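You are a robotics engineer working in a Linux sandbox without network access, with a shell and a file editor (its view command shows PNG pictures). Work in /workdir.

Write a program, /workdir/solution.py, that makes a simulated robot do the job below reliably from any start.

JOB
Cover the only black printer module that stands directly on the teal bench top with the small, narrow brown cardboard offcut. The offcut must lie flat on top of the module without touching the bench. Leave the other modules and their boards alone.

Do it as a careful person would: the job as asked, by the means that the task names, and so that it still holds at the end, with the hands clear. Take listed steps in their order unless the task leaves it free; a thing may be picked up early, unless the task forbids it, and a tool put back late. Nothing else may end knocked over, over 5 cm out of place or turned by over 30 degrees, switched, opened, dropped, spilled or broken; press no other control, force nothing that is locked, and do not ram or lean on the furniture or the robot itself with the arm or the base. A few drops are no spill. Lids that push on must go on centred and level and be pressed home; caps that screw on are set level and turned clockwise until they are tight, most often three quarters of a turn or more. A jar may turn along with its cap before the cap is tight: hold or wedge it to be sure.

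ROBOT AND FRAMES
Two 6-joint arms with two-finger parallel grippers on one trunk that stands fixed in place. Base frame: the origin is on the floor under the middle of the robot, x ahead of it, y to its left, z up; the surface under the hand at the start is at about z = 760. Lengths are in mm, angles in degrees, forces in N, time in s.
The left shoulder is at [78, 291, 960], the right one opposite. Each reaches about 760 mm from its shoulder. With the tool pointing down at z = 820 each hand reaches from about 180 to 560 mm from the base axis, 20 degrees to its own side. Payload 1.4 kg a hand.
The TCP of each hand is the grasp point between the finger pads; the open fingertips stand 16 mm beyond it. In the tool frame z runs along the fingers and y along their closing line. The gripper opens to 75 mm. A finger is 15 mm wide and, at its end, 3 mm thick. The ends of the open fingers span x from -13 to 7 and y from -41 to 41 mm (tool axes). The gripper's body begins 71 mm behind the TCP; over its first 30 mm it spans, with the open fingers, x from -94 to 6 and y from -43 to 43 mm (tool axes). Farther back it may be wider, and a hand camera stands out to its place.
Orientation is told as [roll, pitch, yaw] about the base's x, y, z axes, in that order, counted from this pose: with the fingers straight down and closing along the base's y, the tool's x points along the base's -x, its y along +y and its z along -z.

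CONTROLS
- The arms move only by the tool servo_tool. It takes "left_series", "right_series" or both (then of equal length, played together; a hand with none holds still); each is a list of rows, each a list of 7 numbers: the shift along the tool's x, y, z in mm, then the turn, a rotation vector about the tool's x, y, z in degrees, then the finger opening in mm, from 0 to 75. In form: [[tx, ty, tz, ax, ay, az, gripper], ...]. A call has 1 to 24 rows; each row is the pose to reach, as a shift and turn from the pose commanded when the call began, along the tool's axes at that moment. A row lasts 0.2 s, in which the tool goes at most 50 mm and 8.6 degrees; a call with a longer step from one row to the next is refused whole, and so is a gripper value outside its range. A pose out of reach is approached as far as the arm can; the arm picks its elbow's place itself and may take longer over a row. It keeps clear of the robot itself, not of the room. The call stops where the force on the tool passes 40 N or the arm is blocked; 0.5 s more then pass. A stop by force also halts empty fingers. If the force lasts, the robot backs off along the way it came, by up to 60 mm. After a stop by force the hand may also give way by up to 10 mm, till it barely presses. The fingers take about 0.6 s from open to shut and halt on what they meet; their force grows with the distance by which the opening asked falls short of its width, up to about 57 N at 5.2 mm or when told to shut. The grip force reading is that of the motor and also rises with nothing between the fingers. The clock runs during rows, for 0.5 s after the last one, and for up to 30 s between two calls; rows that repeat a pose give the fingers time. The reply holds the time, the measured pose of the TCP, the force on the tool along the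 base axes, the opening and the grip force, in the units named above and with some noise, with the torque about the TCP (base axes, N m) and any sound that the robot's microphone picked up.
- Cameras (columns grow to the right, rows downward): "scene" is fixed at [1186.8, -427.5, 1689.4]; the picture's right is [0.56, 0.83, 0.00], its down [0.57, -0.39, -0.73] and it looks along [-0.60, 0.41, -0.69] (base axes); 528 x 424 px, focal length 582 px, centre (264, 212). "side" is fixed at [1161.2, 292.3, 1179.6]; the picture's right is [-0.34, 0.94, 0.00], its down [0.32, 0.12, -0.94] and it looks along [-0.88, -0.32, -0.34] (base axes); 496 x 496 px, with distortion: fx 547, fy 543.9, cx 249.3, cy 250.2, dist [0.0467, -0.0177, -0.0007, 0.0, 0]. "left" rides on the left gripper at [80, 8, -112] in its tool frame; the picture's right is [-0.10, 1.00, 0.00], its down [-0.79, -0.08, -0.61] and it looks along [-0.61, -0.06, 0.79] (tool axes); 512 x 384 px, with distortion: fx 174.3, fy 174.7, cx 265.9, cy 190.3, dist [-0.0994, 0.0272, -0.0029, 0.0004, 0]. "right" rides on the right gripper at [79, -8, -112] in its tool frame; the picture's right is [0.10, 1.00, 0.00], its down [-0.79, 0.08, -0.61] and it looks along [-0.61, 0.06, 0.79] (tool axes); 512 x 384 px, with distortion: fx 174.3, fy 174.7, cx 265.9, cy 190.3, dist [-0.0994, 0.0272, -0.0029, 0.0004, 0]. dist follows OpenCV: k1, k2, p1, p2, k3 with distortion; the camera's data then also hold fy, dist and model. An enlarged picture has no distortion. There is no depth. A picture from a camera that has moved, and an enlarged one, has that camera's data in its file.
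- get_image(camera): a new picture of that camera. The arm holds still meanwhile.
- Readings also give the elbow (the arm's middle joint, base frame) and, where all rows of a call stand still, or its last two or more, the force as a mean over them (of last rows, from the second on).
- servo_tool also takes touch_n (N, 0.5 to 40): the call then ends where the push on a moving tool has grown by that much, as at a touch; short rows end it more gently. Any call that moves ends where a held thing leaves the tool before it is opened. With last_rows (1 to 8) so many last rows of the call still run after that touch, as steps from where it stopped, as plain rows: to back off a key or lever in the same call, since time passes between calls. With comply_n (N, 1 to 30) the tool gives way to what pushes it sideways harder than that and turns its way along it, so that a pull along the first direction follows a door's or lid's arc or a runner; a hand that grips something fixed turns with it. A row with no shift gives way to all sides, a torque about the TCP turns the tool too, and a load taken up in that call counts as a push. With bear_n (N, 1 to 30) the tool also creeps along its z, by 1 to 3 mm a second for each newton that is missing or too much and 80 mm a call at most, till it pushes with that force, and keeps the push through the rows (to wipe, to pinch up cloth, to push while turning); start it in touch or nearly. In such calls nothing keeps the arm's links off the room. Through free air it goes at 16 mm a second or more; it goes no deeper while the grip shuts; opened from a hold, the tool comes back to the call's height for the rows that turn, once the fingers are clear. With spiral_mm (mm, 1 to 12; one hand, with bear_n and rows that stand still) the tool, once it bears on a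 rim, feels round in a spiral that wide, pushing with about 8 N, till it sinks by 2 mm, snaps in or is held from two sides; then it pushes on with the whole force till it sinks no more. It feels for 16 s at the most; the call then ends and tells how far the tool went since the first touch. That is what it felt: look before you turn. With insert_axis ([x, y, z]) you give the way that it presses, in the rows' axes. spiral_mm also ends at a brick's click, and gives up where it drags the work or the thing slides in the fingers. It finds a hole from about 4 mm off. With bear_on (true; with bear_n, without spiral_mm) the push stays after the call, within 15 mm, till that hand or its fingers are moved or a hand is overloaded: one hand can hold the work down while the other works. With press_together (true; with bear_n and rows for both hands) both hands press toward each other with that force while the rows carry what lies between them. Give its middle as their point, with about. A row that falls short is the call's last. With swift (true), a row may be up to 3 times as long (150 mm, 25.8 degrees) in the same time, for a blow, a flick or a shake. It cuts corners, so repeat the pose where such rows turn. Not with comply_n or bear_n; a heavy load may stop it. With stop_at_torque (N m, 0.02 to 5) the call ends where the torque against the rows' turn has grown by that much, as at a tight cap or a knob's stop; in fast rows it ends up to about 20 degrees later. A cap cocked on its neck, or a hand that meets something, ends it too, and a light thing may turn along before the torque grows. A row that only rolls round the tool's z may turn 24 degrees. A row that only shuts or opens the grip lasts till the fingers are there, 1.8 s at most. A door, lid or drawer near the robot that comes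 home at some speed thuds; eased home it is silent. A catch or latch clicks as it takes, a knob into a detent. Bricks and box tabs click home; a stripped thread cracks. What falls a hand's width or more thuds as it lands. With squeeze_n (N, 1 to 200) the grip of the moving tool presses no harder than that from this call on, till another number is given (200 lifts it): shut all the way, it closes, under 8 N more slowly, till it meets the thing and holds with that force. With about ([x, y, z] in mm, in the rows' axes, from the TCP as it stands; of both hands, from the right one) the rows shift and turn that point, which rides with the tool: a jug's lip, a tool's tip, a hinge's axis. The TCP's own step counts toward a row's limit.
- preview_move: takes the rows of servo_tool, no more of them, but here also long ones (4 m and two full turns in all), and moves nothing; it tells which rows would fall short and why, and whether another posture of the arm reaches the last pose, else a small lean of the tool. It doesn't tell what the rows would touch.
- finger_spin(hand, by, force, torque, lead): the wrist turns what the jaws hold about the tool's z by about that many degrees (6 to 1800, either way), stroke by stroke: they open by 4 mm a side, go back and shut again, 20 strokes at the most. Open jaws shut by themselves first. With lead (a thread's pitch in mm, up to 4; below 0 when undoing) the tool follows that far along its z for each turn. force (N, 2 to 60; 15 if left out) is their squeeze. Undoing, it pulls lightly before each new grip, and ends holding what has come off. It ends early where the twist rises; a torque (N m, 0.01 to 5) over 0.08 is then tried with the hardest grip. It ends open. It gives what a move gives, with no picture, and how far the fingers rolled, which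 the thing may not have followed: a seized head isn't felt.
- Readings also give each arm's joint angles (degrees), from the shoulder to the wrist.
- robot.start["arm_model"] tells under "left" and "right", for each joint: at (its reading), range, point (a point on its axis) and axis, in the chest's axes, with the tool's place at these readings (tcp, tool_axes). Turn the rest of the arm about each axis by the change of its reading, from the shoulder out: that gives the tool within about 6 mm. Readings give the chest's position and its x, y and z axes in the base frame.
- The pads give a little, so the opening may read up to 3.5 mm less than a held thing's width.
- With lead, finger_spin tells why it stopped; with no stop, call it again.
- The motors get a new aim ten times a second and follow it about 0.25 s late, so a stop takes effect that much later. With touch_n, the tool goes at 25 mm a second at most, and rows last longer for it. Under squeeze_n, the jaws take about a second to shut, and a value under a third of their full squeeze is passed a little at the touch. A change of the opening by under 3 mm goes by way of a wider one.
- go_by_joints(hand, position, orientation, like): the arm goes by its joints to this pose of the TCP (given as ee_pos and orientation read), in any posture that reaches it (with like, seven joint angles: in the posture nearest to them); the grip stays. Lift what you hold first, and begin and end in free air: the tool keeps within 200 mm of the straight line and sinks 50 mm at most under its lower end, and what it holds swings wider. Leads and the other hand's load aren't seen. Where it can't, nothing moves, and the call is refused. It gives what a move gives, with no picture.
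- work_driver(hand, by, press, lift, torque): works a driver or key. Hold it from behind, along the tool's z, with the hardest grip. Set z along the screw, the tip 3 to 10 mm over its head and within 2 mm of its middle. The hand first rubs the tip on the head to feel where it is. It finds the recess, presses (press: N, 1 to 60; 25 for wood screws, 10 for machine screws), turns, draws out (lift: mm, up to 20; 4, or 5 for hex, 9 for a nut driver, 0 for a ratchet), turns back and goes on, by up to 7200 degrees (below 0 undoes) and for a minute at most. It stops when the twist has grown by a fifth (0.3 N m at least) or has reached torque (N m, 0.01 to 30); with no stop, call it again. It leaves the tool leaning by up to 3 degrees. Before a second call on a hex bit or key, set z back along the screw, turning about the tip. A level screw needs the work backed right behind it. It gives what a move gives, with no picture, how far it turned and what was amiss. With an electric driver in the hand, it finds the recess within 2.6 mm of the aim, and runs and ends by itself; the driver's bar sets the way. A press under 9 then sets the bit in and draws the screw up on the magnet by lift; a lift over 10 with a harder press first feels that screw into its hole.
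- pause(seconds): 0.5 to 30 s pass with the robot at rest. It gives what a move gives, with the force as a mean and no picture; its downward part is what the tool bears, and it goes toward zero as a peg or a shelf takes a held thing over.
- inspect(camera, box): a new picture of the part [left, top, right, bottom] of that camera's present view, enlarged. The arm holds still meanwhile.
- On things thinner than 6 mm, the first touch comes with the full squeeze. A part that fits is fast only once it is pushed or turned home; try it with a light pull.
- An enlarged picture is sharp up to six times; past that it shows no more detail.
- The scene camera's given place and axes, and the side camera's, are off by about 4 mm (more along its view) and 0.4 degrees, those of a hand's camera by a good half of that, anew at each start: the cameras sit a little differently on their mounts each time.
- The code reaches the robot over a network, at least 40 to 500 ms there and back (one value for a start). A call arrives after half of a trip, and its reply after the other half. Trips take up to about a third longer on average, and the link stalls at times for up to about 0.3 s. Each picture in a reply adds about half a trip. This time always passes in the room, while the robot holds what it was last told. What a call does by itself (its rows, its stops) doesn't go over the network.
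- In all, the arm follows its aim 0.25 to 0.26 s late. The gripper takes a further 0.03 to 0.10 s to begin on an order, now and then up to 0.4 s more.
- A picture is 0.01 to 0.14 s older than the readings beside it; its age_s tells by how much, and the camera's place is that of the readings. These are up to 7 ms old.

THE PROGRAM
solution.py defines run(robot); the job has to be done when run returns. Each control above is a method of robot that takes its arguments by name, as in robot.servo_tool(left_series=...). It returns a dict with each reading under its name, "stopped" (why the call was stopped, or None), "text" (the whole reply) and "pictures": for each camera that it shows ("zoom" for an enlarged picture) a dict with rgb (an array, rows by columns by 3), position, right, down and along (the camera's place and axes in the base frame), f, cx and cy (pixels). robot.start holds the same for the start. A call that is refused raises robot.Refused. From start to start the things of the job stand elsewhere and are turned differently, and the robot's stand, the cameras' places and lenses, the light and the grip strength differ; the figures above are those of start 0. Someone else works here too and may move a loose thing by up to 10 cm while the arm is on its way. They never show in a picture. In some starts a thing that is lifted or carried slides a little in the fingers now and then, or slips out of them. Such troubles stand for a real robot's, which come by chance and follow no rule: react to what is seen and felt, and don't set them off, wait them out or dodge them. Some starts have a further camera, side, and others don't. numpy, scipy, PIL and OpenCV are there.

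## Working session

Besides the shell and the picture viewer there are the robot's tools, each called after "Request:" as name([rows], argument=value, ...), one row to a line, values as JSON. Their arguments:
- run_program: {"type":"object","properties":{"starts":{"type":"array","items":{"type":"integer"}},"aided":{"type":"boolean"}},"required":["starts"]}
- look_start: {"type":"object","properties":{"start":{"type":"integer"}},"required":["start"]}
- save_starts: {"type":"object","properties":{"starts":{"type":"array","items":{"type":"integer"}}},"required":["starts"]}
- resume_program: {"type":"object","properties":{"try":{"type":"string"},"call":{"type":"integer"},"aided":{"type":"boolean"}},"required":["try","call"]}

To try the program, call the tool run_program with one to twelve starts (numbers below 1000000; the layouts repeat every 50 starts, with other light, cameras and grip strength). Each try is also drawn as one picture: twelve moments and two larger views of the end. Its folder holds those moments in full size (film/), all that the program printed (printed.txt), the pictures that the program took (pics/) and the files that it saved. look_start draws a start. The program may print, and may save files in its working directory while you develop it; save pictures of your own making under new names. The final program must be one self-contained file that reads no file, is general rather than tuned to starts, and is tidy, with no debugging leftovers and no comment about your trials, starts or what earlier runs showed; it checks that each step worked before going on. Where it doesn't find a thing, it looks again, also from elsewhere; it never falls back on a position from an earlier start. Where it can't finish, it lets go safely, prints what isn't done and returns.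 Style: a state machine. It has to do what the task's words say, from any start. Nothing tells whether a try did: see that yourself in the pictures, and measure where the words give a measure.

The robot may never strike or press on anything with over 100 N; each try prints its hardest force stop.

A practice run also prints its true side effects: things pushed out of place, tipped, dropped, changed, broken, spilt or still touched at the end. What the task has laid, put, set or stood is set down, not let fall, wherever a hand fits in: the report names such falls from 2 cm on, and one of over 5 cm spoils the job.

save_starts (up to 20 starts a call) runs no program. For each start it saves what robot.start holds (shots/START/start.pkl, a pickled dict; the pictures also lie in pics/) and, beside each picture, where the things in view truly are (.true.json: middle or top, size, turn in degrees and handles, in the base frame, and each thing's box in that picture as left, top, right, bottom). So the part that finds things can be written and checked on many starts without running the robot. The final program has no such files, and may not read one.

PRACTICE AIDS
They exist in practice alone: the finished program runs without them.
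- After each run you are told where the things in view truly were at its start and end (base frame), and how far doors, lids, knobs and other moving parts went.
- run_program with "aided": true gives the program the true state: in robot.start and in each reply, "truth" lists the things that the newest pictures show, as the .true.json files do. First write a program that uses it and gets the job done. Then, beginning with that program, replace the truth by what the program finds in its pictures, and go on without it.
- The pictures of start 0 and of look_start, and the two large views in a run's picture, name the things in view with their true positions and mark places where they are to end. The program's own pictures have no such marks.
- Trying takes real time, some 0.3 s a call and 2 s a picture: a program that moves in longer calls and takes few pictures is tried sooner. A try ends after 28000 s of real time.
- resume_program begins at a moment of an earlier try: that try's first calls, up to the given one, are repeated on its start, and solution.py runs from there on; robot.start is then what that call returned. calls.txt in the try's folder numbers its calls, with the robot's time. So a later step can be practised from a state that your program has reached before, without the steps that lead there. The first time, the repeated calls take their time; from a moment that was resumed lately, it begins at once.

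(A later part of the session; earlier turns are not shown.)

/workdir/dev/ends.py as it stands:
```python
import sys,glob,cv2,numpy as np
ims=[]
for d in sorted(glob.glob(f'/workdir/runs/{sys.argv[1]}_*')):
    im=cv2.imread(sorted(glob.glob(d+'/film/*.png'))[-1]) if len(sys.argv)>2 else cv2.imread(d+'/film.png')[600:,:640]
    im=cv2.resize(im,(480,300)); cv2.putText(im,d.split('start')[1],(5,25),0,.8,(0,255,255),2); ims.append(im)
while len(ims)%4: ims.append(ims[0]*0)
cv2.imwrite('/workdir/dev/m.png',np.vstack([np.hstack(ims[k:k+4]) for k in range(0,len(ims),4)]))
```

```bash
cd /workdir && cat solution.py | head -700
```

```text
"""Cover the lone printer module with the cardboard offcut.

The offcut is wider than the jaws open, so the left hand first pushes it until
one end overhangs the bench edge, pinches that end with the tool level, carries
it over the module and lays it down. The right hand's camera, parked above the
bench, and the fixed cameras measure every step.
Lengths are in mm, angles in degrees, places in the base frame.
"""
from contextlib import suppress
from dataclasses import dataclass

import cv2
import numpy as np
from numpy.lib.stride_tricks import sliding_window_view
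from scipy.linalg import block_diag
from scipy.ndimage import gaussian_filter, map_coordinates
from scipy.spatial.transform import Rotation

BENCH_Z = 760.0
CARD_HALF = np.array([130.0, 62.5, 1.5])
MODULE_HALF = np.array([35.5, 28.0, 16.0])
MODULE_RADIUS = 46.0
MODULE_TOP = BENCH_Z + 2 * MODULE_HALF[2]
SHOULDER = {"left": np.array([60.0, 300.0, 960.0]), "right": np.array([60.0, -300.0, 960.0])}
UP = np.array([0.0, 0.0, 1.0])


class Failure(Exception):
    """The job cannot be carried on."""


# ---------------------------------------------------------------- geometry

def turn(axis, degrees):
    """Rotation matrices about a base axis, for a number or an array of angles."""
    angle = np.radians(np.asarray(degrees, float))
    k = "xyz".index(axis)
    i, j = (k + 1) % 3, (k + 2) % 3
    matrix = np.zeros(angle.shape + (3, 3))
    matrix[..., k, k] = 1
    matrix[..., i, i] = matrix[..., j, j] = np.cos(angle)
    matrix[..., j, i] = np.sin(angle)
    matrix[..., i, j] = -np.sin(angle)
    return matrix


def from_vector(degrees):
    return Rotation.from_rotvec(degrees, degrees=True).as_matrix()


def to_vector(matrix):
    return Rotation.from_matrix(matrix).as_rotvec(degrees=True)


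def rotate(matrix, vector):
    return (matrix @ np.asarray(vector, float)[..., None])[..., 0]


def direction(heading):
    return turn("z", heading)[..., 0]


def heading_of(vector):
    return np.degrees(np.arctan2(vector[..., 1], vector[..., 0]))


def dot(first, second):
    return np.sum(first * second, axis=-1)


def flat_length(vector):
    return np.hypot(vector[..., 0], vector[..., 1])


def wrap(angle, period=360.0):
    return (angle + period / 2) % period - period / 2


def at_height(point, z):
    point = np.array(point, float)
    point[..., 2] = z
    return point


def combinations(*values):
    return [grid.ravel() for grid in np.meshgrid(*values, indexing="ij")]


@dataclass
class Pose:
    """A place and three axes (the columns); both may hold whole arrays of them."""
    point: np.ndarray
    axes: np.ndarray

    def __matmul__(self, other):
        return Pose(self.to_base(other.point), self.axes @ other.axes)

    def __getitem__(self, index):
        return Pose(self.point[index], self.axes[index])

    def inverse(self):
        back = np.swapaxes(self.axes, -1, -2)
        return Pose(-rotate(back, self.point), back)

    def to_base(self, local):
        return self.point + rotate(self.axes, local)

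    def to_local(self, point):
        return self.inverse().to_base(point)

    def shifted(self, shift):
        return Pose(self.point + shift, self.axes)

    def nudged(self, change):
        """Shifted by change[:3] and turned about its own place by change[3:]."""
        return Pose(self.point + change[:3], from_vector(change[3:]) @ self.axes)

    @property
    def yaw(self):
        return heading_of(self.axes[..., 0])

    @property
    def tilt(self):
        return np.degrees(np.arccos(np.clip(self.axes[..., 2, 2], -1, 1)))


ORIGIN = Pose(np.zeros(3), np.eye(3))


def difference(pose, other):
    """The shift and turn that nudge the other pose into the first."""
    return np.concatenate([pose.point - other.point, to_vector(pose.axes @ other.axes.T)])


def lying(point, yaw):
    """The pose of the offcut flat on the bench."""
    return Pose(at_height(point, BENCH_Z + CARD_HALF[2]), turn("z", yaw))


def box_corners(half):
    """The top corners of a box, anticlockwise, then the bottom ones."""
    return np.array([[x, y, z] for z in (1, -1)
                     for x, y in ((1, 1), (-1, 1), (-1, -1), (1, -1))]) * half


def card_gap(card, point):
    """How far a point lies outside the offcut's outline (negative inside)."""
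    excess = np.abs(card.to_local(point)[..., :2]) - CARD_HALF[:2]
    return flat_length(np.maximum(excess, 0)) + np.minimum(excess.max(axis=-1), 0)


@dataclass
class Edge:
    """The bench's edge: the heading of its inward normal and its offset."""
    heading: float
    offset: float

    def inside(self, point):
        return point @ direction(self.heading) - self.offset

    def along(self, point):
        return point @ direction(self.heading + 90)

    def place(self, along, inside):
        frame = np.stack(np.broadcast_arrays(self.offset + inside, along, BENCH_Z), -1)
        return rotate(turn("z", self.heading), frame)


# ------------------------------------------------------------------ vision

@dataclass
class Camera:
    """A camera's name, the correction to its told pose, and whether that is known yet."""
    name: str
    fix: np.ndarray
    aligned: bool = False


class View:
    """One picture with its colour classes and its camera's geometry."""

    def __init__(self, camera, picture):
        self.camera = camera
        self.rgb = np.ascontiguousarray(picture["rgb"], np.uint8)
        self.size = np.array(self.rgb.shape[1::-1])
        self.told = Pose(np.array(picture["position"], float), Rotation.from_matrix(
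            np.transpose([picture["right"], picture["down"], picture["along"]])).as_matrix())
        self.focal = np.array([picture["f"], picture.get("fy", picture["f"])], float)
        self.centre = np.array([picture["cx"], picture["cy"]], float) - 0.5
        dist = picture.get("dist")
        self.dist = np.zeros(5) if dist is None else np.array(dist, float)
        smooth = cv2.GaussianBlur(self.rgb.astype(np.float32) / 255, (0, 0), 0.7)
        hue, colour, value = np.moveaxis(cv2.cvtColor(smooth, cv2.COLOR_RGB2HSV), -1, 0)
        self.teal = (hue > 170) & (hue < 215) & (colour > 0.24) & (value > 0.12)
        self.brown = (hue > 8) & (hue < np.where(colour > 0.62, 38, 44)) & (colour > 0.17) & (value > 0.14)
        level = np.median(value[self.teal]) if self.teal.any() else 0.55
        shadow = self.teal & (colour > 0.5) & (value > 0.25 * level)
        self.black = (value < 0.42 * level) & ~shadow
        self.bench = self.teal & ~self.black
        self.dull = (value < 0.7 * level) & (colour < 0.3)
        self.grey = (value <= level) & (colour < 0.24)
        self.pale = (value > level) & (colour <= 0.3)

    @property
    def pose(self):
        return self.told.nudged(self.camera.fix)

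    def pixels(self, points):
        pose = self.pose
        local = (points - pose.point) @ pose.axes
        x, y = np.moveaxis(local[..., :2] / np.maximum(local[..., 2:], 1e-3), -1, 0)
        k1, k2, p1, p2, k3 = self.dist
        r2 = np.minimum(x * x + y * y, 4.0)
        gain = 1 + r2 * (k1 + r2 * (k2 + r2 * k3))
        plane = np.stack([x * gain + 2 * p1 * x * y + p2 * (r2 + 2 * x * x),
                          y * gain + 2 * p2 * x * y + p1 * (r2 + 2 * y * y)], -1)
        return np.clip(plane * self.focal + self.centre, -1e4, 1e4)

    def rays(self, pixels):
        """Unit rays through pixels, in the camera's own axes."""
        if not len(pixels):
            return np.zeros((0, 3))
        plane = ((np.asarray(pixels, float) - self.centre) / self.focal).reshape(-1, 1, 2)
        plane = cv2.undistortPointsIter(plane, np.eye(3), self.dist, None, None,
                                        (cv2.TERM_CRITERIA_COUNT, 30, 0))[:, 0]
        rays = np.column_stack([plane, np.ones(len(plane))])
        return rays / np.linalg.norm(rays, axis=1, keepdims=True)

    def sample(self, mask, points):
        """The mask's value at the picture of each point; 0 out of view."""
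        pixels = self.pixels(points).astype(np.float32)
        return cv2.remap(mask.astype(np.float32), pixels, None, cv2.INTER_LINEAR)

    def sharp(self):
        """The mask of true edges, which the soft borders of glare are not."""
        slopes = np.gradient(cv2.GaussianBlur(self.rgb.astype(np.float32) / 255, (0, 0), 1.5), axis=(0, 1))
        return morph(np.sum(np.square(slopes), axis=(0, 3)) > 0.02 ** 2, cv2.MORPH_DILATE, 1)

    def scale(self, point):
        """Pixels per mm at a point."""
        return self.focal[0] / np.linalg.norm(point - self.pose.point)

    def painted(self, points):
        """The mask of the points' convex hull in the picture."""
        mask = np.zeros(self.rgb.shape[:2], np.uint8)
        cv2.fillConvexPoly(mask, cv2.convexHull(np.round(self.pixels(points.reshape(-1, 3))).astype(np.int32)), 1)
        return mask.astype(bool)

    def outline(self, mask, hidden, count=160):
        """Rays along a mask's border, save where it meets `hidden` or the frame."""
        contours, _ = cv2.findContours(mask.astype(np.uint8), cv2.RETR_EXTERNAL, cv2.CHAIN_APPROX_NONE)
        pixels = np.concatenate([c[:, 0] for c in contours] + [np.zeros((0, 2), int)])
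        keep = np.all((pixels > 1) & (pixels < self.size - 2), axis=1) & ~hidden[pixels[:, 1], pixels[:, 0]]
        pixels = pixels[keep]
        return self.rays(pixels[::max(1, len(pixels) // count)])


def morph(mask, operation, radius):
    size = 2 * max(1, int(round(radius))) + 1
    kernel = cv2.getStructuringElement(cv2.MORPH_ELLIPSE, (size, size))
    return cv2.morphologyEx(mask.astype(np.uint8), operation, kernel).astype(bool)


def on_plane(pose, rays, z):
    """Where a camera's rays meet a level plane."""
    rays = rays @ pose.axes.T
    return pose.point + rays * ((z - pose.point[2]) / np.minimum(rays[:, 2], -1e-3))[:, None]


def level_grid(centre, yaw, half, step, z):
    x, y = np.meshgrid(np.arange(-half, half + 1, step), np.arange(-half, half + 1, step))
    return at_height(np.stack([x, y, 0 * x], -1) @ turn("z", yaw).T + centre, z)


def search_card(view, centre, half):
    """How well a brown rectangle of the offcut's size fits at best, and its level pose, if any."""
    step = 5
    grid = level_grid(centre, 0, half + 170, step, centre[2] + CARD_HALF[2])
    brown = view.sample(view.brown, grid)
    evidence = brown - 0.6 * view.sample(view.bench, grid) - 0.1 * view.sample(~view.brown, grid)
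    offsets = level_grid(np.zeros(3), 0, 185, step, 0)
    within = np.abs(grid - centre)[..., :2].max(axis=-1) <= half
    best = (0.12, None)
    for yaw in range(0, 180, 5):
        gap = card_gap(Pose(np.zeros(3), turn("z", yaw)), offsets)
        body, rim = np.float32(gap < 0), np.float32((gap > 12) & (gap < 38))
        score = (cv2.filter2D(evidence, -1, body / body.sum())
                 - 2.0 * cv2.filter2D(brown, -1, rim / rim.sum())) * within
        index = np.unravel_index(score.argmax(), score.shape)
        if score[index] > best[0]:
            best = (score[index], Pose(grid[index] - CARD_HALF[2] * UP, turn("z", yaw)))
    return best


def card_outline(view, card, slack):
    """Rays along the unhidden border of the brown patch where the offcut should be."""
    scale = view.scale(card.point)
    corners = card.to_base(box_corners(CARD_HALF))
    expected = view.painted(corners)
    region = view.painted(corners[:, None] + box_corners(slack * np.array([0.8, 0.8, 0.5])))
    count, labels = cv2.connectedComponents(np.uint8(morph(view.brown, cv2.MORPH_OPEN, 2.5 * scale) & region))
    nearness = np.exp(-cv2.distanceTransform(np.uint8(~expected), cv2.DIST_L2, 3) / (0.3 * slack * scale))
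    weight, area = np.bincount(labels.ravel(), nearness.ravel(), count), np.bincount(labels.ravel(), None, count)
    weight[0] = 0
    mask = (((weight == weight.max()) | (weight > 0.9 * area)) & (weight > 100 * scale ** 2))[labels]
    hidden = (view.grey | view.dull | view.black) & ~morph(mask, cv2.MORPH_DILATE, 3 * scale)
    hidden = morph(morph(hidden, cv2.MORPH_OPEN, 1.5 * scale) | ~region, cv2.MORPH_DILATE, 5 * scale + 1)
    return view.outline(morph(mask, cv2.MORPH_DILATE, 1), hidden | ~view.sharp())


def card_agreement(view, camera, rays, card):
    """How well a picture bears out a pose of the offcut and of its camera; under 1 it does not."""
    shift, swing = np.linalg.norm(difference(camera, view.told).reshape(2, 3), axis=1)
    errors, _, places = outline_errors(camera, rays, card)
    fitting = np.abs(errors) < 2.5
    bearings = heading_of(card.to_local(places[fitting]) / CARD_HALF)
    seen = view.pose @ camera.inverse() @ card
    local = level_grid(np.zeros(3), 0, 150, 5, CARD_HALF[2])
    gap, grid = card_gap(ORIGIN, local), seen.to_base(local)
    bench = view.sample(view.bench, grid)[gap < -6].mean()
    spill = view.sample(view.brown, grid)[(gap > 8) & (gap < 18)].mean()
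    return min(fitting.mean() / 0.4, len(np.unique(bearings // 10)) / 10, 2 - bench / 0.06, 2 - spill / 0.25,
               2 - shift / 40, 2 - swing / 12)


def outline_errors(camera, rays, card):
    """For each ray: how far it passes outside the offcut, which way, and where."""
    rays = rays @ camera.axes.T
    corners = (card.to_base(box_corners(CARD_HALF)) - camera.point).reshape(2, 4, 3)
    sides = np.roll(corners, -1, axis=1) - corners
    normals = np.cross(corners, sides)
    normals /= np.linalg.norm(normals, axis=-1, keepdims=True)
    sight = card.point - camera.point
    normals *= -np.sign(normals @ sight)[..., None]
    outside = normals @ rays.T
    side = outside.min(axis=0).argmax(axis=0)
    layer = outside[:, side, np.arange(len(rays))].argmin(axis=0)
    normal, corner = normals[layer, side], corners[layer, side]
    across = np.cross(normal, sides[layer, side])
    depth = np.sum(corner * across, axis=1) / np.sum(rays * across, axis=1)
    distance = np.linalg.norm(sight)
    reach = rays * np.clip(depth, max(distance - 150, 20), distance + 150)[:, None]
    return np.sum(normal * reach, axis=1), normal, camera.point + reach


def sighting_errors(camera, ray, point):
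    """The same for a ray that should pass through a point."""
    ray = camera.axes @ ray
    side = np.cross(ray, UP) / flat_length(ray)
    normals = np.array([side, np.cross(ray, side)])
    return normals @ (camera.point - point), normals, np.array([point, point])


def leverage(normals, places, pivot):
    """How errors along normals change as a body shifts and turns about its pivot."""
    return np.hstack([normals, np.radians(np.cross(places - pivot, normals))])


def module_candidates(views, centre, half):
    """Places of black lumps of the module's size with teal bench all round, best first."""
    step = 4
    grid = level_grid(centre, 0, half + 100, step, BENCH_Z + MODULE_HALF[2])
    radius = flat_length(level_grid(np.zeros(3), 0, 100, step, 0))
    core, rim = np.float32(radius < 30), np.float32((radius > 62) & (radius < 92))
    within = np.abs(grid - centre)[..., :2].max(axis=-1) <= half
    found = []
    for view in views:
< truncated lines 368-403 >
...       if free and close and view.black[body].mean() > 0.45:
            return view.rays([middle])[0]
    return None


def fit_edge(view, near):
    """The straight border of the teal top that faces the left shoulder, or None."""
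    scale = view.scale(near)
    count, labels = cv2.connectedComponents(morph(view.teal, cv2.MORPH_OPEN, 3 * scale).astype(np.uint8))
    around = view.painted(near + box_corners(np.array([170, 170, 0])))
    top = labels == 1 + np.argmax(np.bincount(labels[around], minlength=count + 1)[1:])
    rays = view.outline(top, morph(view.brown | view.black, cv2.MORPH_DILATE, 6 * scale + 1), 800)
    points = on_plane(view.pose, rays, BENCH_Z)
    points = points[flat_length(points - near) < 550]
    best, edge = 20, None
    for heading in np.arange(-180, 180, 1.0):
        offsets = np.sort(points @ direction(heading))
        beyond = np.arange(len(offsets))
        score = np.searchsorted(offsets, offsets + 7) - 1.5 * beyond
        score *= (offsets > SHOULDER["left"] @ direction(heading)) & (offsets < view.pose.point @ direction(heading))
        if len(score) and score.max() > best:
            best, edge = score.max(), Edge(heading, offsets[score.argmax()] + 3.5)
    if edge is None:
        return None
    for width in (6, 4, 3):
        line = points[np.abs(edge.inside(points)) < width]
        if len(line) < 20 or np.ptp(edge.along(line)) < 150:
            return None
        heading = edge.heading - np.degrees(np.arctan(np.polyfit(edge.along(line), edge.inside(line), 1)[0]))
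        edge = Edge(heading, np.mean(line @ direction(heading)) - 0.5 / scale)
    return edge


class Clutter:
    """Distance from each place on the bench to the nearest thing, save offcut and module."""
    STEP, HALF, CENTRE = 5, 600, np.array([600.0, 0.0, 0.0])

    def __init__(self, views, card, module, edge):
        grid = level_grid(self.CENTRE, 0, self.HALF, self.STEP, BENCH_Z + 5)
        taken = np.any([view.sample(view.black | view.brown | view.dull, grid) > 0.5 for view in views], axis=0)
        taken &= np.all([view.sample(view.bench, grid) < 0.9 for view in views], axis=0)
        taken &= (card_gap(card, grid) > 25) & (flat_length(grid - module) > 75) & (edge.inside(grid) > 25)
        self.distance = self.STEP * cv2.distanceTransform(np.uint8(~taken), cv2.DIST_L2, 3)

    def gap(self, points):
        index = np.round((points - self.CENTRE + self.HALF)[..., :2] / self.STEP).astype(int)
        index = np.clip(index, 0, len(self.distance) - 1)
        return self.distance[index[..., 1], index[..., 0]]


class Eyes:
    """All cameras. Every measurement also refines where each camera truly is."""
    MOUNT_DOUBT = np.array([4.0, 4.0, 4.0, 0.4, 0.4, 0.4])
    HAND_DOUBT = np.array([8.0, 8.0, 8.0, 3.5, 3.5, 3.5])
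    RETURN_DOUBT = np.array([3.0, 3.0, 3.0, 0.3, 0.3, 0.3])
    DRIFT = np.array([0.2, 0.2, 0.2, 0.02, 0.02, 0.02])

    def __init__(self, robot):
        self.robot = robot
        names = [name for name in ("scene", "side", "right", "left") if name in robot.start["pictures"]]
        self.cameras = {name: Camera(name, np.zeros(6), name not in SHOULDER) for name in names}
        self.slots = {name: slice(6 * k, 6 * k + 6) for k, name in enumerate(names)}
        self.doubt = np.diag(np.concatenate(
            [self.HAND_DOUBT if name in SHOULDER else self.MOUNT_DOUBT for name in names]) ** 2)
        self.fixed = [name for name in names if name not in SHOULDER]
        self.wide, self.at_posts = {}, {}

    def hand_moved(self, hand, post=None):
        """A hand's camera lies differently in each posture, but alike each time at the same post."""
        camera, slot = Camera(hand, np.zeros(6)), self.slots[hand]
        if post is not None:
            camera = self.at_posts.setdefault((hand, post), camera)
        self.doubt[slot, :] = self.doubt[:, slot] = 0
        self.doubt[slot, slot] = np.diag((self.RETURN_DOUBT if camera.aligned else self.HAND_DOUBT) ** 2)
        self.cameras[hand] = camera
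        self.wide.pop(hand, None)

    def glance(self, name):
        """A new picture of a camera's whole view."""
        self.wide[name] = View(self.cameras[name], self.robot.get_image(camera=name)["pictures"][name])
        return self.wide[name]

    def zoom(self, name, points, margin):
        """An enlarged picture round some points, or None where they are out of view."""
        wide = self.wide.get(name) or self.glance(name)
        points = np.atleast_2d(points)
        pixels = wide.pixels((points[:, None] + box_corners(margin * np.array([1, 1, 0.3]))).reshape(-1, 3))
        low = np.clip(pixels.min(axis=0), 0, wide.size).astype(int)
        high = np.clip(pixels.max(axis=0), 0, wide.size).astype(int)
        if np.any(high - low < 20):
            return None
        if np.max((high - low) / wide.size) > 0.75:
            return self.glance(name)
        reply = self.robot.inspect(camera=name, box=low.tolist() + high.tolist())
        return View(self.cameras[name], reply["pictures"]["zoom"])

    def outlines(self, names, guess, slack):
        """The offcut's outline in every one of these cameras that shows enough of it."""
        found = []
        for name in names:
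            unsure = 0 if self.cameras[name].aligned else 0.12 * np.linalg.norm(
                guess.point - (self.wide.get(name) or self.glance(name)).pose.point)
            view = self.zoom(name, guess.to_base(box_corners(CARD_HALF)), slack + unsure)
            rays = [] if view is None else card_outline(view, guess, slack + unsure)
            if len(rays) >= 30:
                found.append((view, rays))
        return found

    def sightings(self, names, guess):
        """Rays to the module from every one of these cameras that shows it whole."""
        views = [self.zoom(name, guess, 90) for name in names if self.cameras[name].aligned]
        rays = [(view, module_sighting(view, guess)) for view in views if view is not None]
        return [(view, ray) for view, ray in rays if ray is not None]

    def card(self, names, guess, spread):
        """The offcut's pose near a guess, or None."""
        return self.fit_card(self.outlines(names, guess, 15 + 1.5 * spread[:3].max()), guess, spread)

    def fit_card(self, outlines, guess, spread):
        """The pose that explains the outlines; cameras that disagree are left out."""
        while outlines:
            def terms(change, poses):
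                card = guess.nudged(change)
                for (view, rays), pose in zip(outlines, poses):
                    errors, normals, places = outline_errors(pose, rays, card)
                    yield errors, normals, places, -leverage(normals, places, card.point)

            views = [view for view, _ in outlines]
            state, doubt, _ = self.solve(views, terms, spread, np.geomspace(50, 1.5, 24))
            merit = [card_agreement(view, self.pose_in(view, state), rays, guess.nudged(state[:6]))
                     for view, rays in outlines]
            if min(merit) < 1:
                outlines = [item for k, item in enumerate(outlines) if k != np.argmin(merit)]
                continue
            sigma = np.sqrt(np.diag(doubt)[:6])
            if sigma[:3].max() > 7 or sigma[3:].max() > 1.5:
                return None
            self.commit(views, state, doubt)
            return guess.nudged(state[:6])
        return None

    def module(self, names, guess):
        """The middle of the module near a guess, or None."""
        sightings = self.sightings(names, guess)
        if not any(view.camera.name != "side" for view, _ in sightings):
            return None

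        def terms(change, poses):
            for (view, ray), pose in zip(sightings, poses):
                errors, normals, places = sighting_errors(pose, ray, guess + change[:3])
                yield errors, normals, places, -leverage(normals, places, places)

        views = [view for view, _ in sightings]
        state, doubt, errors = self.solve(views, terms, np.array([50, 50, 0.1, 1, 1, 1]), np.geomspace(50, 4, 8))
        if np.median([np.linalg.norm(error) for error in errors]) > 8:
            return None
        self.commit(views, state, doubt)
        return guess + state[:3]

    def pose_in(self, view, state):
        return view.told.nudged(state[6:][self.slots[view.camera.name]])

    def solve(self, views, terms, spread, widths):
        """Robust Gauss-Newton over a thing's change of pose and all cameras' corrections."""
        start = np.concatenate([np.zeros(6)] + [camera.fix for camera in self.cameras.values()])
        drift = np.diag(np.tile(self.DRIFT, len(self.cameras)) ** 2)
        prior = block_diag(np.diag(spread ** -2.0), np.linalg.inv(self.doubt + drift))
        state = start.copy()
        for width in widths:
            normal, pull, errors = prior.copy(), prior @ (start - state), []
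            poses = [self.pose_in(view, state) for view in views]
            for view, pose, (error, ways, places, slope) in zip(views, poses, terms(state[:6], poses)):
                rows = np.zeros((len(error), len(state)))
                rows[:, :6] = slope
                rows[:, 6:][:, self.slots[view.camera.name]] = leverage(ways, places, pose.point)
                weight = 1 / (max(3.0, 0.5 * width) * (1 + (error / width / 1.5) ** 2)) ** 2
                normal += rows.T * weight @ rows
                pull -= rows.T @ (weight * error)
                errors.append(error)
            state += np.linalg.solve(normal, pull)
        return state, np.linalg.inv(normal), errors

    def commit(self, views, state, doubt):
        self.doubt = doubt[6:, 6:]
        for name, camera in self.cameras.items():
            camera.fix = state[6:][self.slots[name]]
        for view in views:
            view.camera.aligned = True


# ------------------------------------------------------------------- reach

LEVEL_TOOL = np.array([[0.0, 0.0, 1.0], [0.0, 1.0, 0.0], [-1.0, 0.0, 0.0]])
WRIST, WRIST_LINK = np.array([-44.0, 0.0, -166.3]), 74.0
HAND_CAMERA, HAND_BACK = np.array([80.0, 0.0, -112.0]), np.array([-94.0, 0.0, -85.0])
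TIP = np.array([-3.0, 0.0, 16.0])
JOINT_LOW = np.array([-140.0, -80.0, 30.0, -86.0, 18.0, -114.0])
JOINT_HIGH = np.array([165.0, 110.0, 168.0, 86.0, 162.0, 114.0])
SAFE_INSIDE = 42.0


def tool_axes(heading, pitch, roll):
    """Fingers toward a heading, pitched down from level, rolled about themselves."""
    return turn("z", heading) @ turn("y", pitch) @ turn("x", roll) @ LEVEL_TOOL


def posture_of(hand, tool):
    """The wrist's swing, radius and height about the shoulder; the hand's pitch, yaw and roll."""
    wrist = tool.to_base(WRIST) - SHOULDER[hand]
    swing = heading_of(wrist)
    axes = turn("z", -swing) @ tool.axes @ LEVEL_TOOL.T
    angles = np.degrees([np.arctan2(-axes[..., 2, 0], axes[..., 0, 0]), np.arcsin(np.clip(axes[..., 1, 0], -1, 1)),
                         np.arctan2(-axes[..., 1, 2], axes[..., 1, 1])])
    return np.stack([swing, flat_length(wrist), wrist[..., 2], *angles], -1)


def tool_in(hand, posture):
    swing, radius, height, pitch, yaw, roll = np.moveaxis(posture, -1, 0)
    axes = turn("z", swing) @ turn("y", pitch) @ turn("z", yaw) @ turn("x", roll) @ LEVEL_TOOL
    wrist = SHOULDER[hand] + radius[..., None] * direction(swing) + height[..., None] * UP
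    return Pose(wrist - rotate(axes, WRIST), axes)


def joints_of(hand, tool):
    """The six joint angles; beyond the arm's length the elbow's angle runs out of its range."""
    upper, fore, bend = 264.0, np.hypot(245, 60), np.degrees(np.arctan2(60, 245))
    side = np.sign(SHOULDER[hand][1])
    swing, radius, height, pitch, yaw, roll = np.moveaxis(posture_of(hand, tool), -1, 0)
    out = radius - 20 - WRIST_LINK * np.cos(np.radians(pitch))
    rise = height + WRIST_LINK * np.sin(np.radians(pitch))
    cosine = (out ** 2 + rise ** 2 - upper ** 2 - fore ** 2) / (2 * upper * fore)
    fold = np.arccos(np.clip(cosine, -1, 1))
    shoulder = np.degrees(np.arctan2(out, rise) - np.arctan2(fore * np.sin(fold), upper + fore * np.cos(fold)))
    elbow = np.degrees(fold) + bend - 100 * np.maximum(cosine - 1, 0)
    return np.stack([-side * swing, shoulder, elbow, pitch - shoulder - elbow + 90, 90 + side * yaw, -side * roll], -1)


def trunk_gap(hand, tool):
    """How far the wrist, its motor and the hand keep before the trunk, or above its shoulder beam."""
    swing, _, _, pitch, _, _ = np.moveaxis(posture_of(hand, tool), -1, 0)
    wrist = tool.to_base(WRIST)
    motor = wrist - WRIST_LINK * rotate(turn("z", swing), turn("y", pitch)[..., 0])
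    limits = ((wrist, 200, np.inf), (motor, 212, 925), (tool.to_base(HAND_CAMERA), 190, 888),
              (tool.to_base(HAND_BACK), 182, 925))
    return np.min([np.maximum(point[..., 0] - front, point[..., 2] - top) for point, front, top in limits], axis=0)


def ease(hand, tool):
    """How freely the arm takes a pose: under 0 it cannot, from 1 on it has room to spare."""
    joints = joints_of(hand, tool)
    slack = np.minimum(joints - JOINT_LOW, JOINT_HIGH - joints) / [8, 8, 20, 8, 8, 8]
    return np.minimum(slack.min(axis=-1), trunk_gap(hand, tool) / 25)


def finger_points(opening):
    return np.array([[x, side * (opening / 2 + y), z] for side in (-1, 1)
                     for x, y, z in ((-13, 3, 16), (7, 3, 16), (-33, 8, -6), (-53, 13, -28), (7, 13, -28))])


def body_points(opening):
    half = max(43.0, opening / 2 + 23)
    return np.array([[x, side * y, z] for side in (-1, 1)
                     for x, y, z in ((-94, half, -71), (-44, half, -71), (6, half, -71), (-94, 43, -101),
                                     (70, 30, -92), (100, 30, -112), (-84, 40, -190), (-4, 40, -190))])


def hand_points(opening):
    return np.vstack([finger_points(opening), body_points(opening)])


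def placed(tool, points):
    """Points of the hand in the base frame, along the last axis but one."""
    return tool.point[..., None, :] + points @ np.swapaxes(tool.axes, -1, -2)


@dataclass
class Site:
    """The bench's edge, the things on it and the module's middle."""
    edge: Edge
    clutter: Clutter
    module: np.ndarray

    def gap(self, points):
        return np.minimum(self.clutter.gap(points), flat_length(points - self.module) - MODULE_RADIUS)

    def tip_fits(self, tips):
        return (self.edge.inside(tips) > 20) & (self.gap(tips) > 15)

    def danger(self, cards):
        """By how much the offcut is too near to falling off the bench or to other things."""
        rim = np.array([[x, y, 0] for x in (-1, -0.5, 0, 0.5, 1) for y in (-1, 1)] + [[-1, 0, 0], [1, 0, 0]])
        room = np.minimum(self.clutter.gap(placed(cards, rim * CARD_HALF)).min(axis=-1),
                          card_gap(cards, self.module) - MODULE_RADIUS)
        return np.maximum(SAFE_INSIDE - self.edge.inside(cards.point), 0) + np.maximum(15 - room, 0)

    def off_bench(self, points):
        return np.maximum(-self.edge.inside(points), points[..., 2] - BENCH_Z).min(axis=-1)
```

View /workdir/dev/m.png

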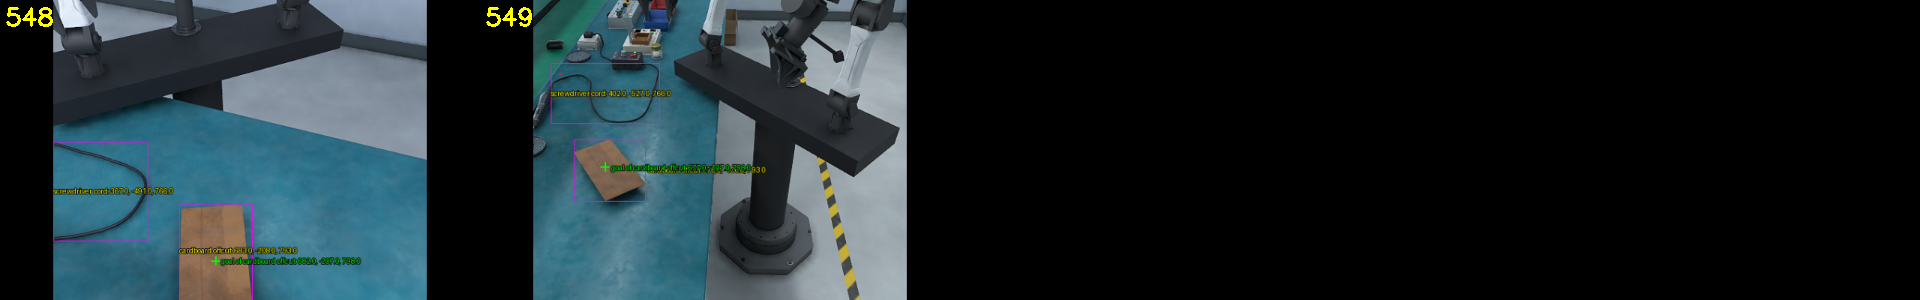

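```bash
cd /workdir && ls runs | grep -E '^0(3[6-9]|40)_' | tr '\n' ' '; echo; for d in runs/03[6-9]_* runs/040_*; do echo "$(basename $d): $(tr '\n' '|' < $d/printed.txt | cut -c1-300)"; done
```

```text
036_start500 036_start501 036_start502 036_start503 036_start504 036_start505 036_start506 036_start507 036_start508 036_start509 036_start546 036_start547 037_start510 037_start511 037_start512 037_start513 037_start514 037_start515 037_start516 037_start517 037_start518 037_start519 037_start520 037_start521 038_start522 038_start523 038_start524 038_start525 038_start526 038_start527 038_start528 038_start529 038_start530 038_start531 038_start532 038_start533 039_start534 039_start535 039_start536 039_start537 039_start538 039_start539 039_start540 039_start541 039_start542 039_start543 039_start544 039_start545 040_start548 040_start549 
036_start500: The offcut lies flat on the module.|
036_start501: The offcut lies flat on the module.|
036_start502: The offcut lies flat on the module.|
036_start503: The offcut lies flat on the module.|
036_start504: The offcut lies flat on the module.|
036_start505: The offcut lies flat on the module.|
036_start506: The offcut lies flat on the module.|
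036_start507: The offcut lies flat on the module.|
036_start508: The offcut lies flat on the module.|
036_start509: The offcut lies flat on the module.|
036_start546: The offcut lies flat on the module.|
036_start547: The offcut lies flat on the module.|
037_start510: The offcut lies flat on the module.|
037_start511: The offcut lies flat on the module.|
037_start512: The offcut lies flat on the module.|
037_start513: The offcut lies flat on the module.|
037_start514: The offcut lies flat on the module.|
037_start515: The offcut lies flat on the module.|
037_start516: The offcut lies flat on the module.|
037_start517: The offcut lies flat on the module.|
037_start518: The offcut lies flat on the module.|
037_start519: The offcut lies flat on the module.|
037_start520: The offcut lies flat on the module.|
037_start521: The offcut lies flat on the module.|
038_start522: The offcut lies flat on the module.|
038_start523: The offcut lies flat on the module.|
038_start524: The offcut lies flat on the module.|
038_start525: The offcut lies flat on the module.|
038_start526: The offcut lies flat on the module.|
038_start527: The offcut lies flat on the module.|
038_start528: The offcut lies flat on the module.|
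038_start529: The offcut lies flat on the module.|
038_start530: The offcut lies flat on the module.|
038_start531: The offcut lies flat on the module.|
038_start532: The offcut lies flat on the module.|
038_start533: The offcut lies flat on the module.|
039_start534: The offcut lies flat on the module.|
039_start535: The offcut lies flat on the module.|
039_start536: The offcut lies flat on the module.|
039_start537: The offcut lies flat on the module.|
039_start538: The offcut lies flat on the module.|
039_start539: The offcut lies flat on the module.|
039_start540: The offcut lies flat on the module.|
039_start541: The offcut lies flat on the module.|
039_start542: The offcut lies flat on the module.|
039_start543: The offcut lies flat on the module.|
039_start544: The offcut lies flat on the module.|
039_start545: The offcut lies flat on the module.|
040_start548: The offcut lies flat on the module.|
040_start549: The offcut lies flat on the module.|
```

```bash
cd /workdir/dev && for r in 037 038 039; do python3 ends.py $r; cp m.png m_$r.png; done; ls /workdir/runs/039_start542; sed -n 1,400p /workdir/runs/039_start542/calls.txt | cut -c1-110 | awk 'NR%1==0' | head -220
```

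```text
calls.txt
film
film.png
pics
printed.txt
solution.py
1 1.4 s go_by_joints
2 2.5 s servo_tool
3 4.2 s go_by_joints
4 5.3 s servo_tool
5 5.7 s get_image
6 7.1 s get_image
7 8.4 s get_image
8 9.8 s get_image
9 11.4 s inspect
10 12.1 s inspect
11 12.8 s inspect
12 13.4 s inspect
13 14.1 s get_image
14 14.6 s get_image
15 15.2 s get_image
16 16.0 s inspect
17 16.6 s inspect
18 17.1 s inspect
19 17.7 s inspect
20 18.4 s inspect
21 19.0 s get_image
22 19.5 s get_image
23 20.1 s get_image
24 20.6 s get_image
25 52.6 s go_by_joints
26 54.5 s servo_tool
27 54.9 s get_image
28 55.5 s get_image
29 56.1 s inspect
30 56.7 s inspect
31 57.2 s inspect
32 58.8 s servo_tool
33 59.9 s servo_tool
34 62.1 s servo_tool
35 62.5 s inspect
36 63.1 s inspect
37 63.7 s inspect
38 67.0 s servo_tool
39 67.4 s inspect
40 68.0 s inspect
41 68.6 s inspect
42 71.0 s servo_tool
43 71.3 s inspect
44 71.9 s inspect
45 72.5 s inspect
46 76.3 s servo_tool
47 76.7 s inspect
48 77.3 s inspect
49 77.8 s inspect
50 80.0 s servo_tool
51 80.4 s inspect
52 81.0 s inspect
53 81.6 s inspect
54 83.9 s servo_tool
55 85.8 s servo_tool
56 87.6 s servo_tool
57 89.8 s go_by_joints
58 91.6 s servo_tool
59 92.0 s get_image
60 92.5 s get_image
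61 93.2 s inspect
62 93.7 s inspect
63 94.3 s inspect
64 96.1 s servo_tool
65 97.1 s servo_tool
66 99.2 s servo_tool
67 100.5 s servo_tool
68 100.8 s inspect
69 101.4 s inspect
70 102.0 s inspect
71 105.1 s servo_tool
72 105.5 s inspect
73 106.1 s inspect
74 106.7 s inspect
75 109.3 s servo_tool
76 109.6 s inspect
77 110.2 s inspect
78 110.8 s inspect
79 113.2 s servo_tool
80 113.6 s inspect
81 114.3 s inspect
82 114.9 s inspect
83 117.6 s servo_tool
84 119.4 s servo_tool
85 121.3 s servo_tool
86 122.6 s go_by_joints
87 124.5 s servo_tool
88 124.8 s get_image
89 125.4 s get_image
90 126.0 s inspect
91 126.6 s inspect
92 127.1 s inspect
93 128.9 s servo_tool
94 129.9 s servo_tool
95 132.0 s servo_tool
96 132.4 s inspect
97 133.0 s inspect
98 133.5 s inspect
99 136.7 s servo_tool
100 137.0 s inspect
101 137.7 s inspect
102 138.2 s inspect
103 140.7 s servo_tool
104 141.1 s inspect
105 141.7 s inspect
106 142.2 s inspect
107 144.7 s servo_tool
108 145.0 s inspect
109 145.6 s inspect
110 146.2 s inspect
111 148.7 s servo_tool
112 149.1 s inspect
113 149.6 s inspect
114 150.2 s inspect
115 151.9 s servo_tool
116 152.2 s inspect
117 152.8 s inspect
118 153.4 s inspect
119 156.4 s servo_tool
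120 158.2 s servo_tool
121 160.1 s servo_tool
122 161.4 s go_by_joints
123 163.3 s servo_tool
124 163.6 s get_image
125 164.2 s get_image
126 164.8 s inspect
127 165.3 s inspect
128 165.9 s inspect
129 167.6 s servo_tool
130 168.7 s servo_tool
131 170.9 s servo_tool
132 171.3 s inspect
133 171.9 s inspect
134 172.4 s inspect
135 175.6 s servo_tool
136 175.9 s inspect
137 176.5 s inspect
138 177.1 s inspect
139 179.5 s servo_tool
140 179.8 s inspect
141 180.4 s inspect
142 181.0 s inspect
143 182.9 s servo_tool
144 183.3 s inspect
145 183.9 s inspect
146 184.5 s inspect
147 186.6 s servo_tool
148 188.4 s servo_tool
149 190.1 s servo_tool
150 192.2 s go_by_joints
151 193.9 s servo_tool
152 194.2 s get_image
153 194.8 s inspect
154 195.4 s inspect
155 195.9 s inspect
156 196.5 s inspect
157 199.3 s servo_tool
158 200.5 s servo_tool
159 200.9 s inspect
160 201.5 s inspect
161 202.1 s inspect
162 204.5 s servo_tool
163 205.6 s servo_tool
164 208.6 s servo_tool
165 210.3 s servo_tool
166 213.6 s servo_tool
167 213.9 s inspect
168 214.5 s inspect
169 215.1 s inspect
170 215.7 s get_image
171 216.2 s get_image
172 216.8 s inspect
173 217.4 s inspect
174 217.9 s inspect
175 222.1 s servo_tool
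176 225.9 s servo_tool
177 226.3 s inspect
178 226.9 s inspect
179 227.5 s inspect
180 228.8 s servo_tool
181 229.2 s inspect
182 229.7 s inspect
183 230.3 s inspect
184 230.9 s inspect
185 231.5 s inspect
186 232.1 s inspect
187 234.3 s servo_tool
188 234.7 s inspect
189 235.2 s inspect
190 235.8 s inspect
191 237.8 s servo_tool
192 238.1 s inspect
193 238.7 s inspect
194 239.3 s inspect
195 241.0 s servo_tool
196 241.4 s inspect
197 241.9 s inspect
198 242.5 s inspect
199 246.4 s servo_tool
200 248.9 s servo_tool
201 250.8 s servo_tool
202 252.7 s go_by_joints
203 254.0 s servo_tool
204 254.3 s inspect
205 254.9 s inspect
206 255.5 s get_image
207 256.0 s inspect
208 256.6 s inspect
```

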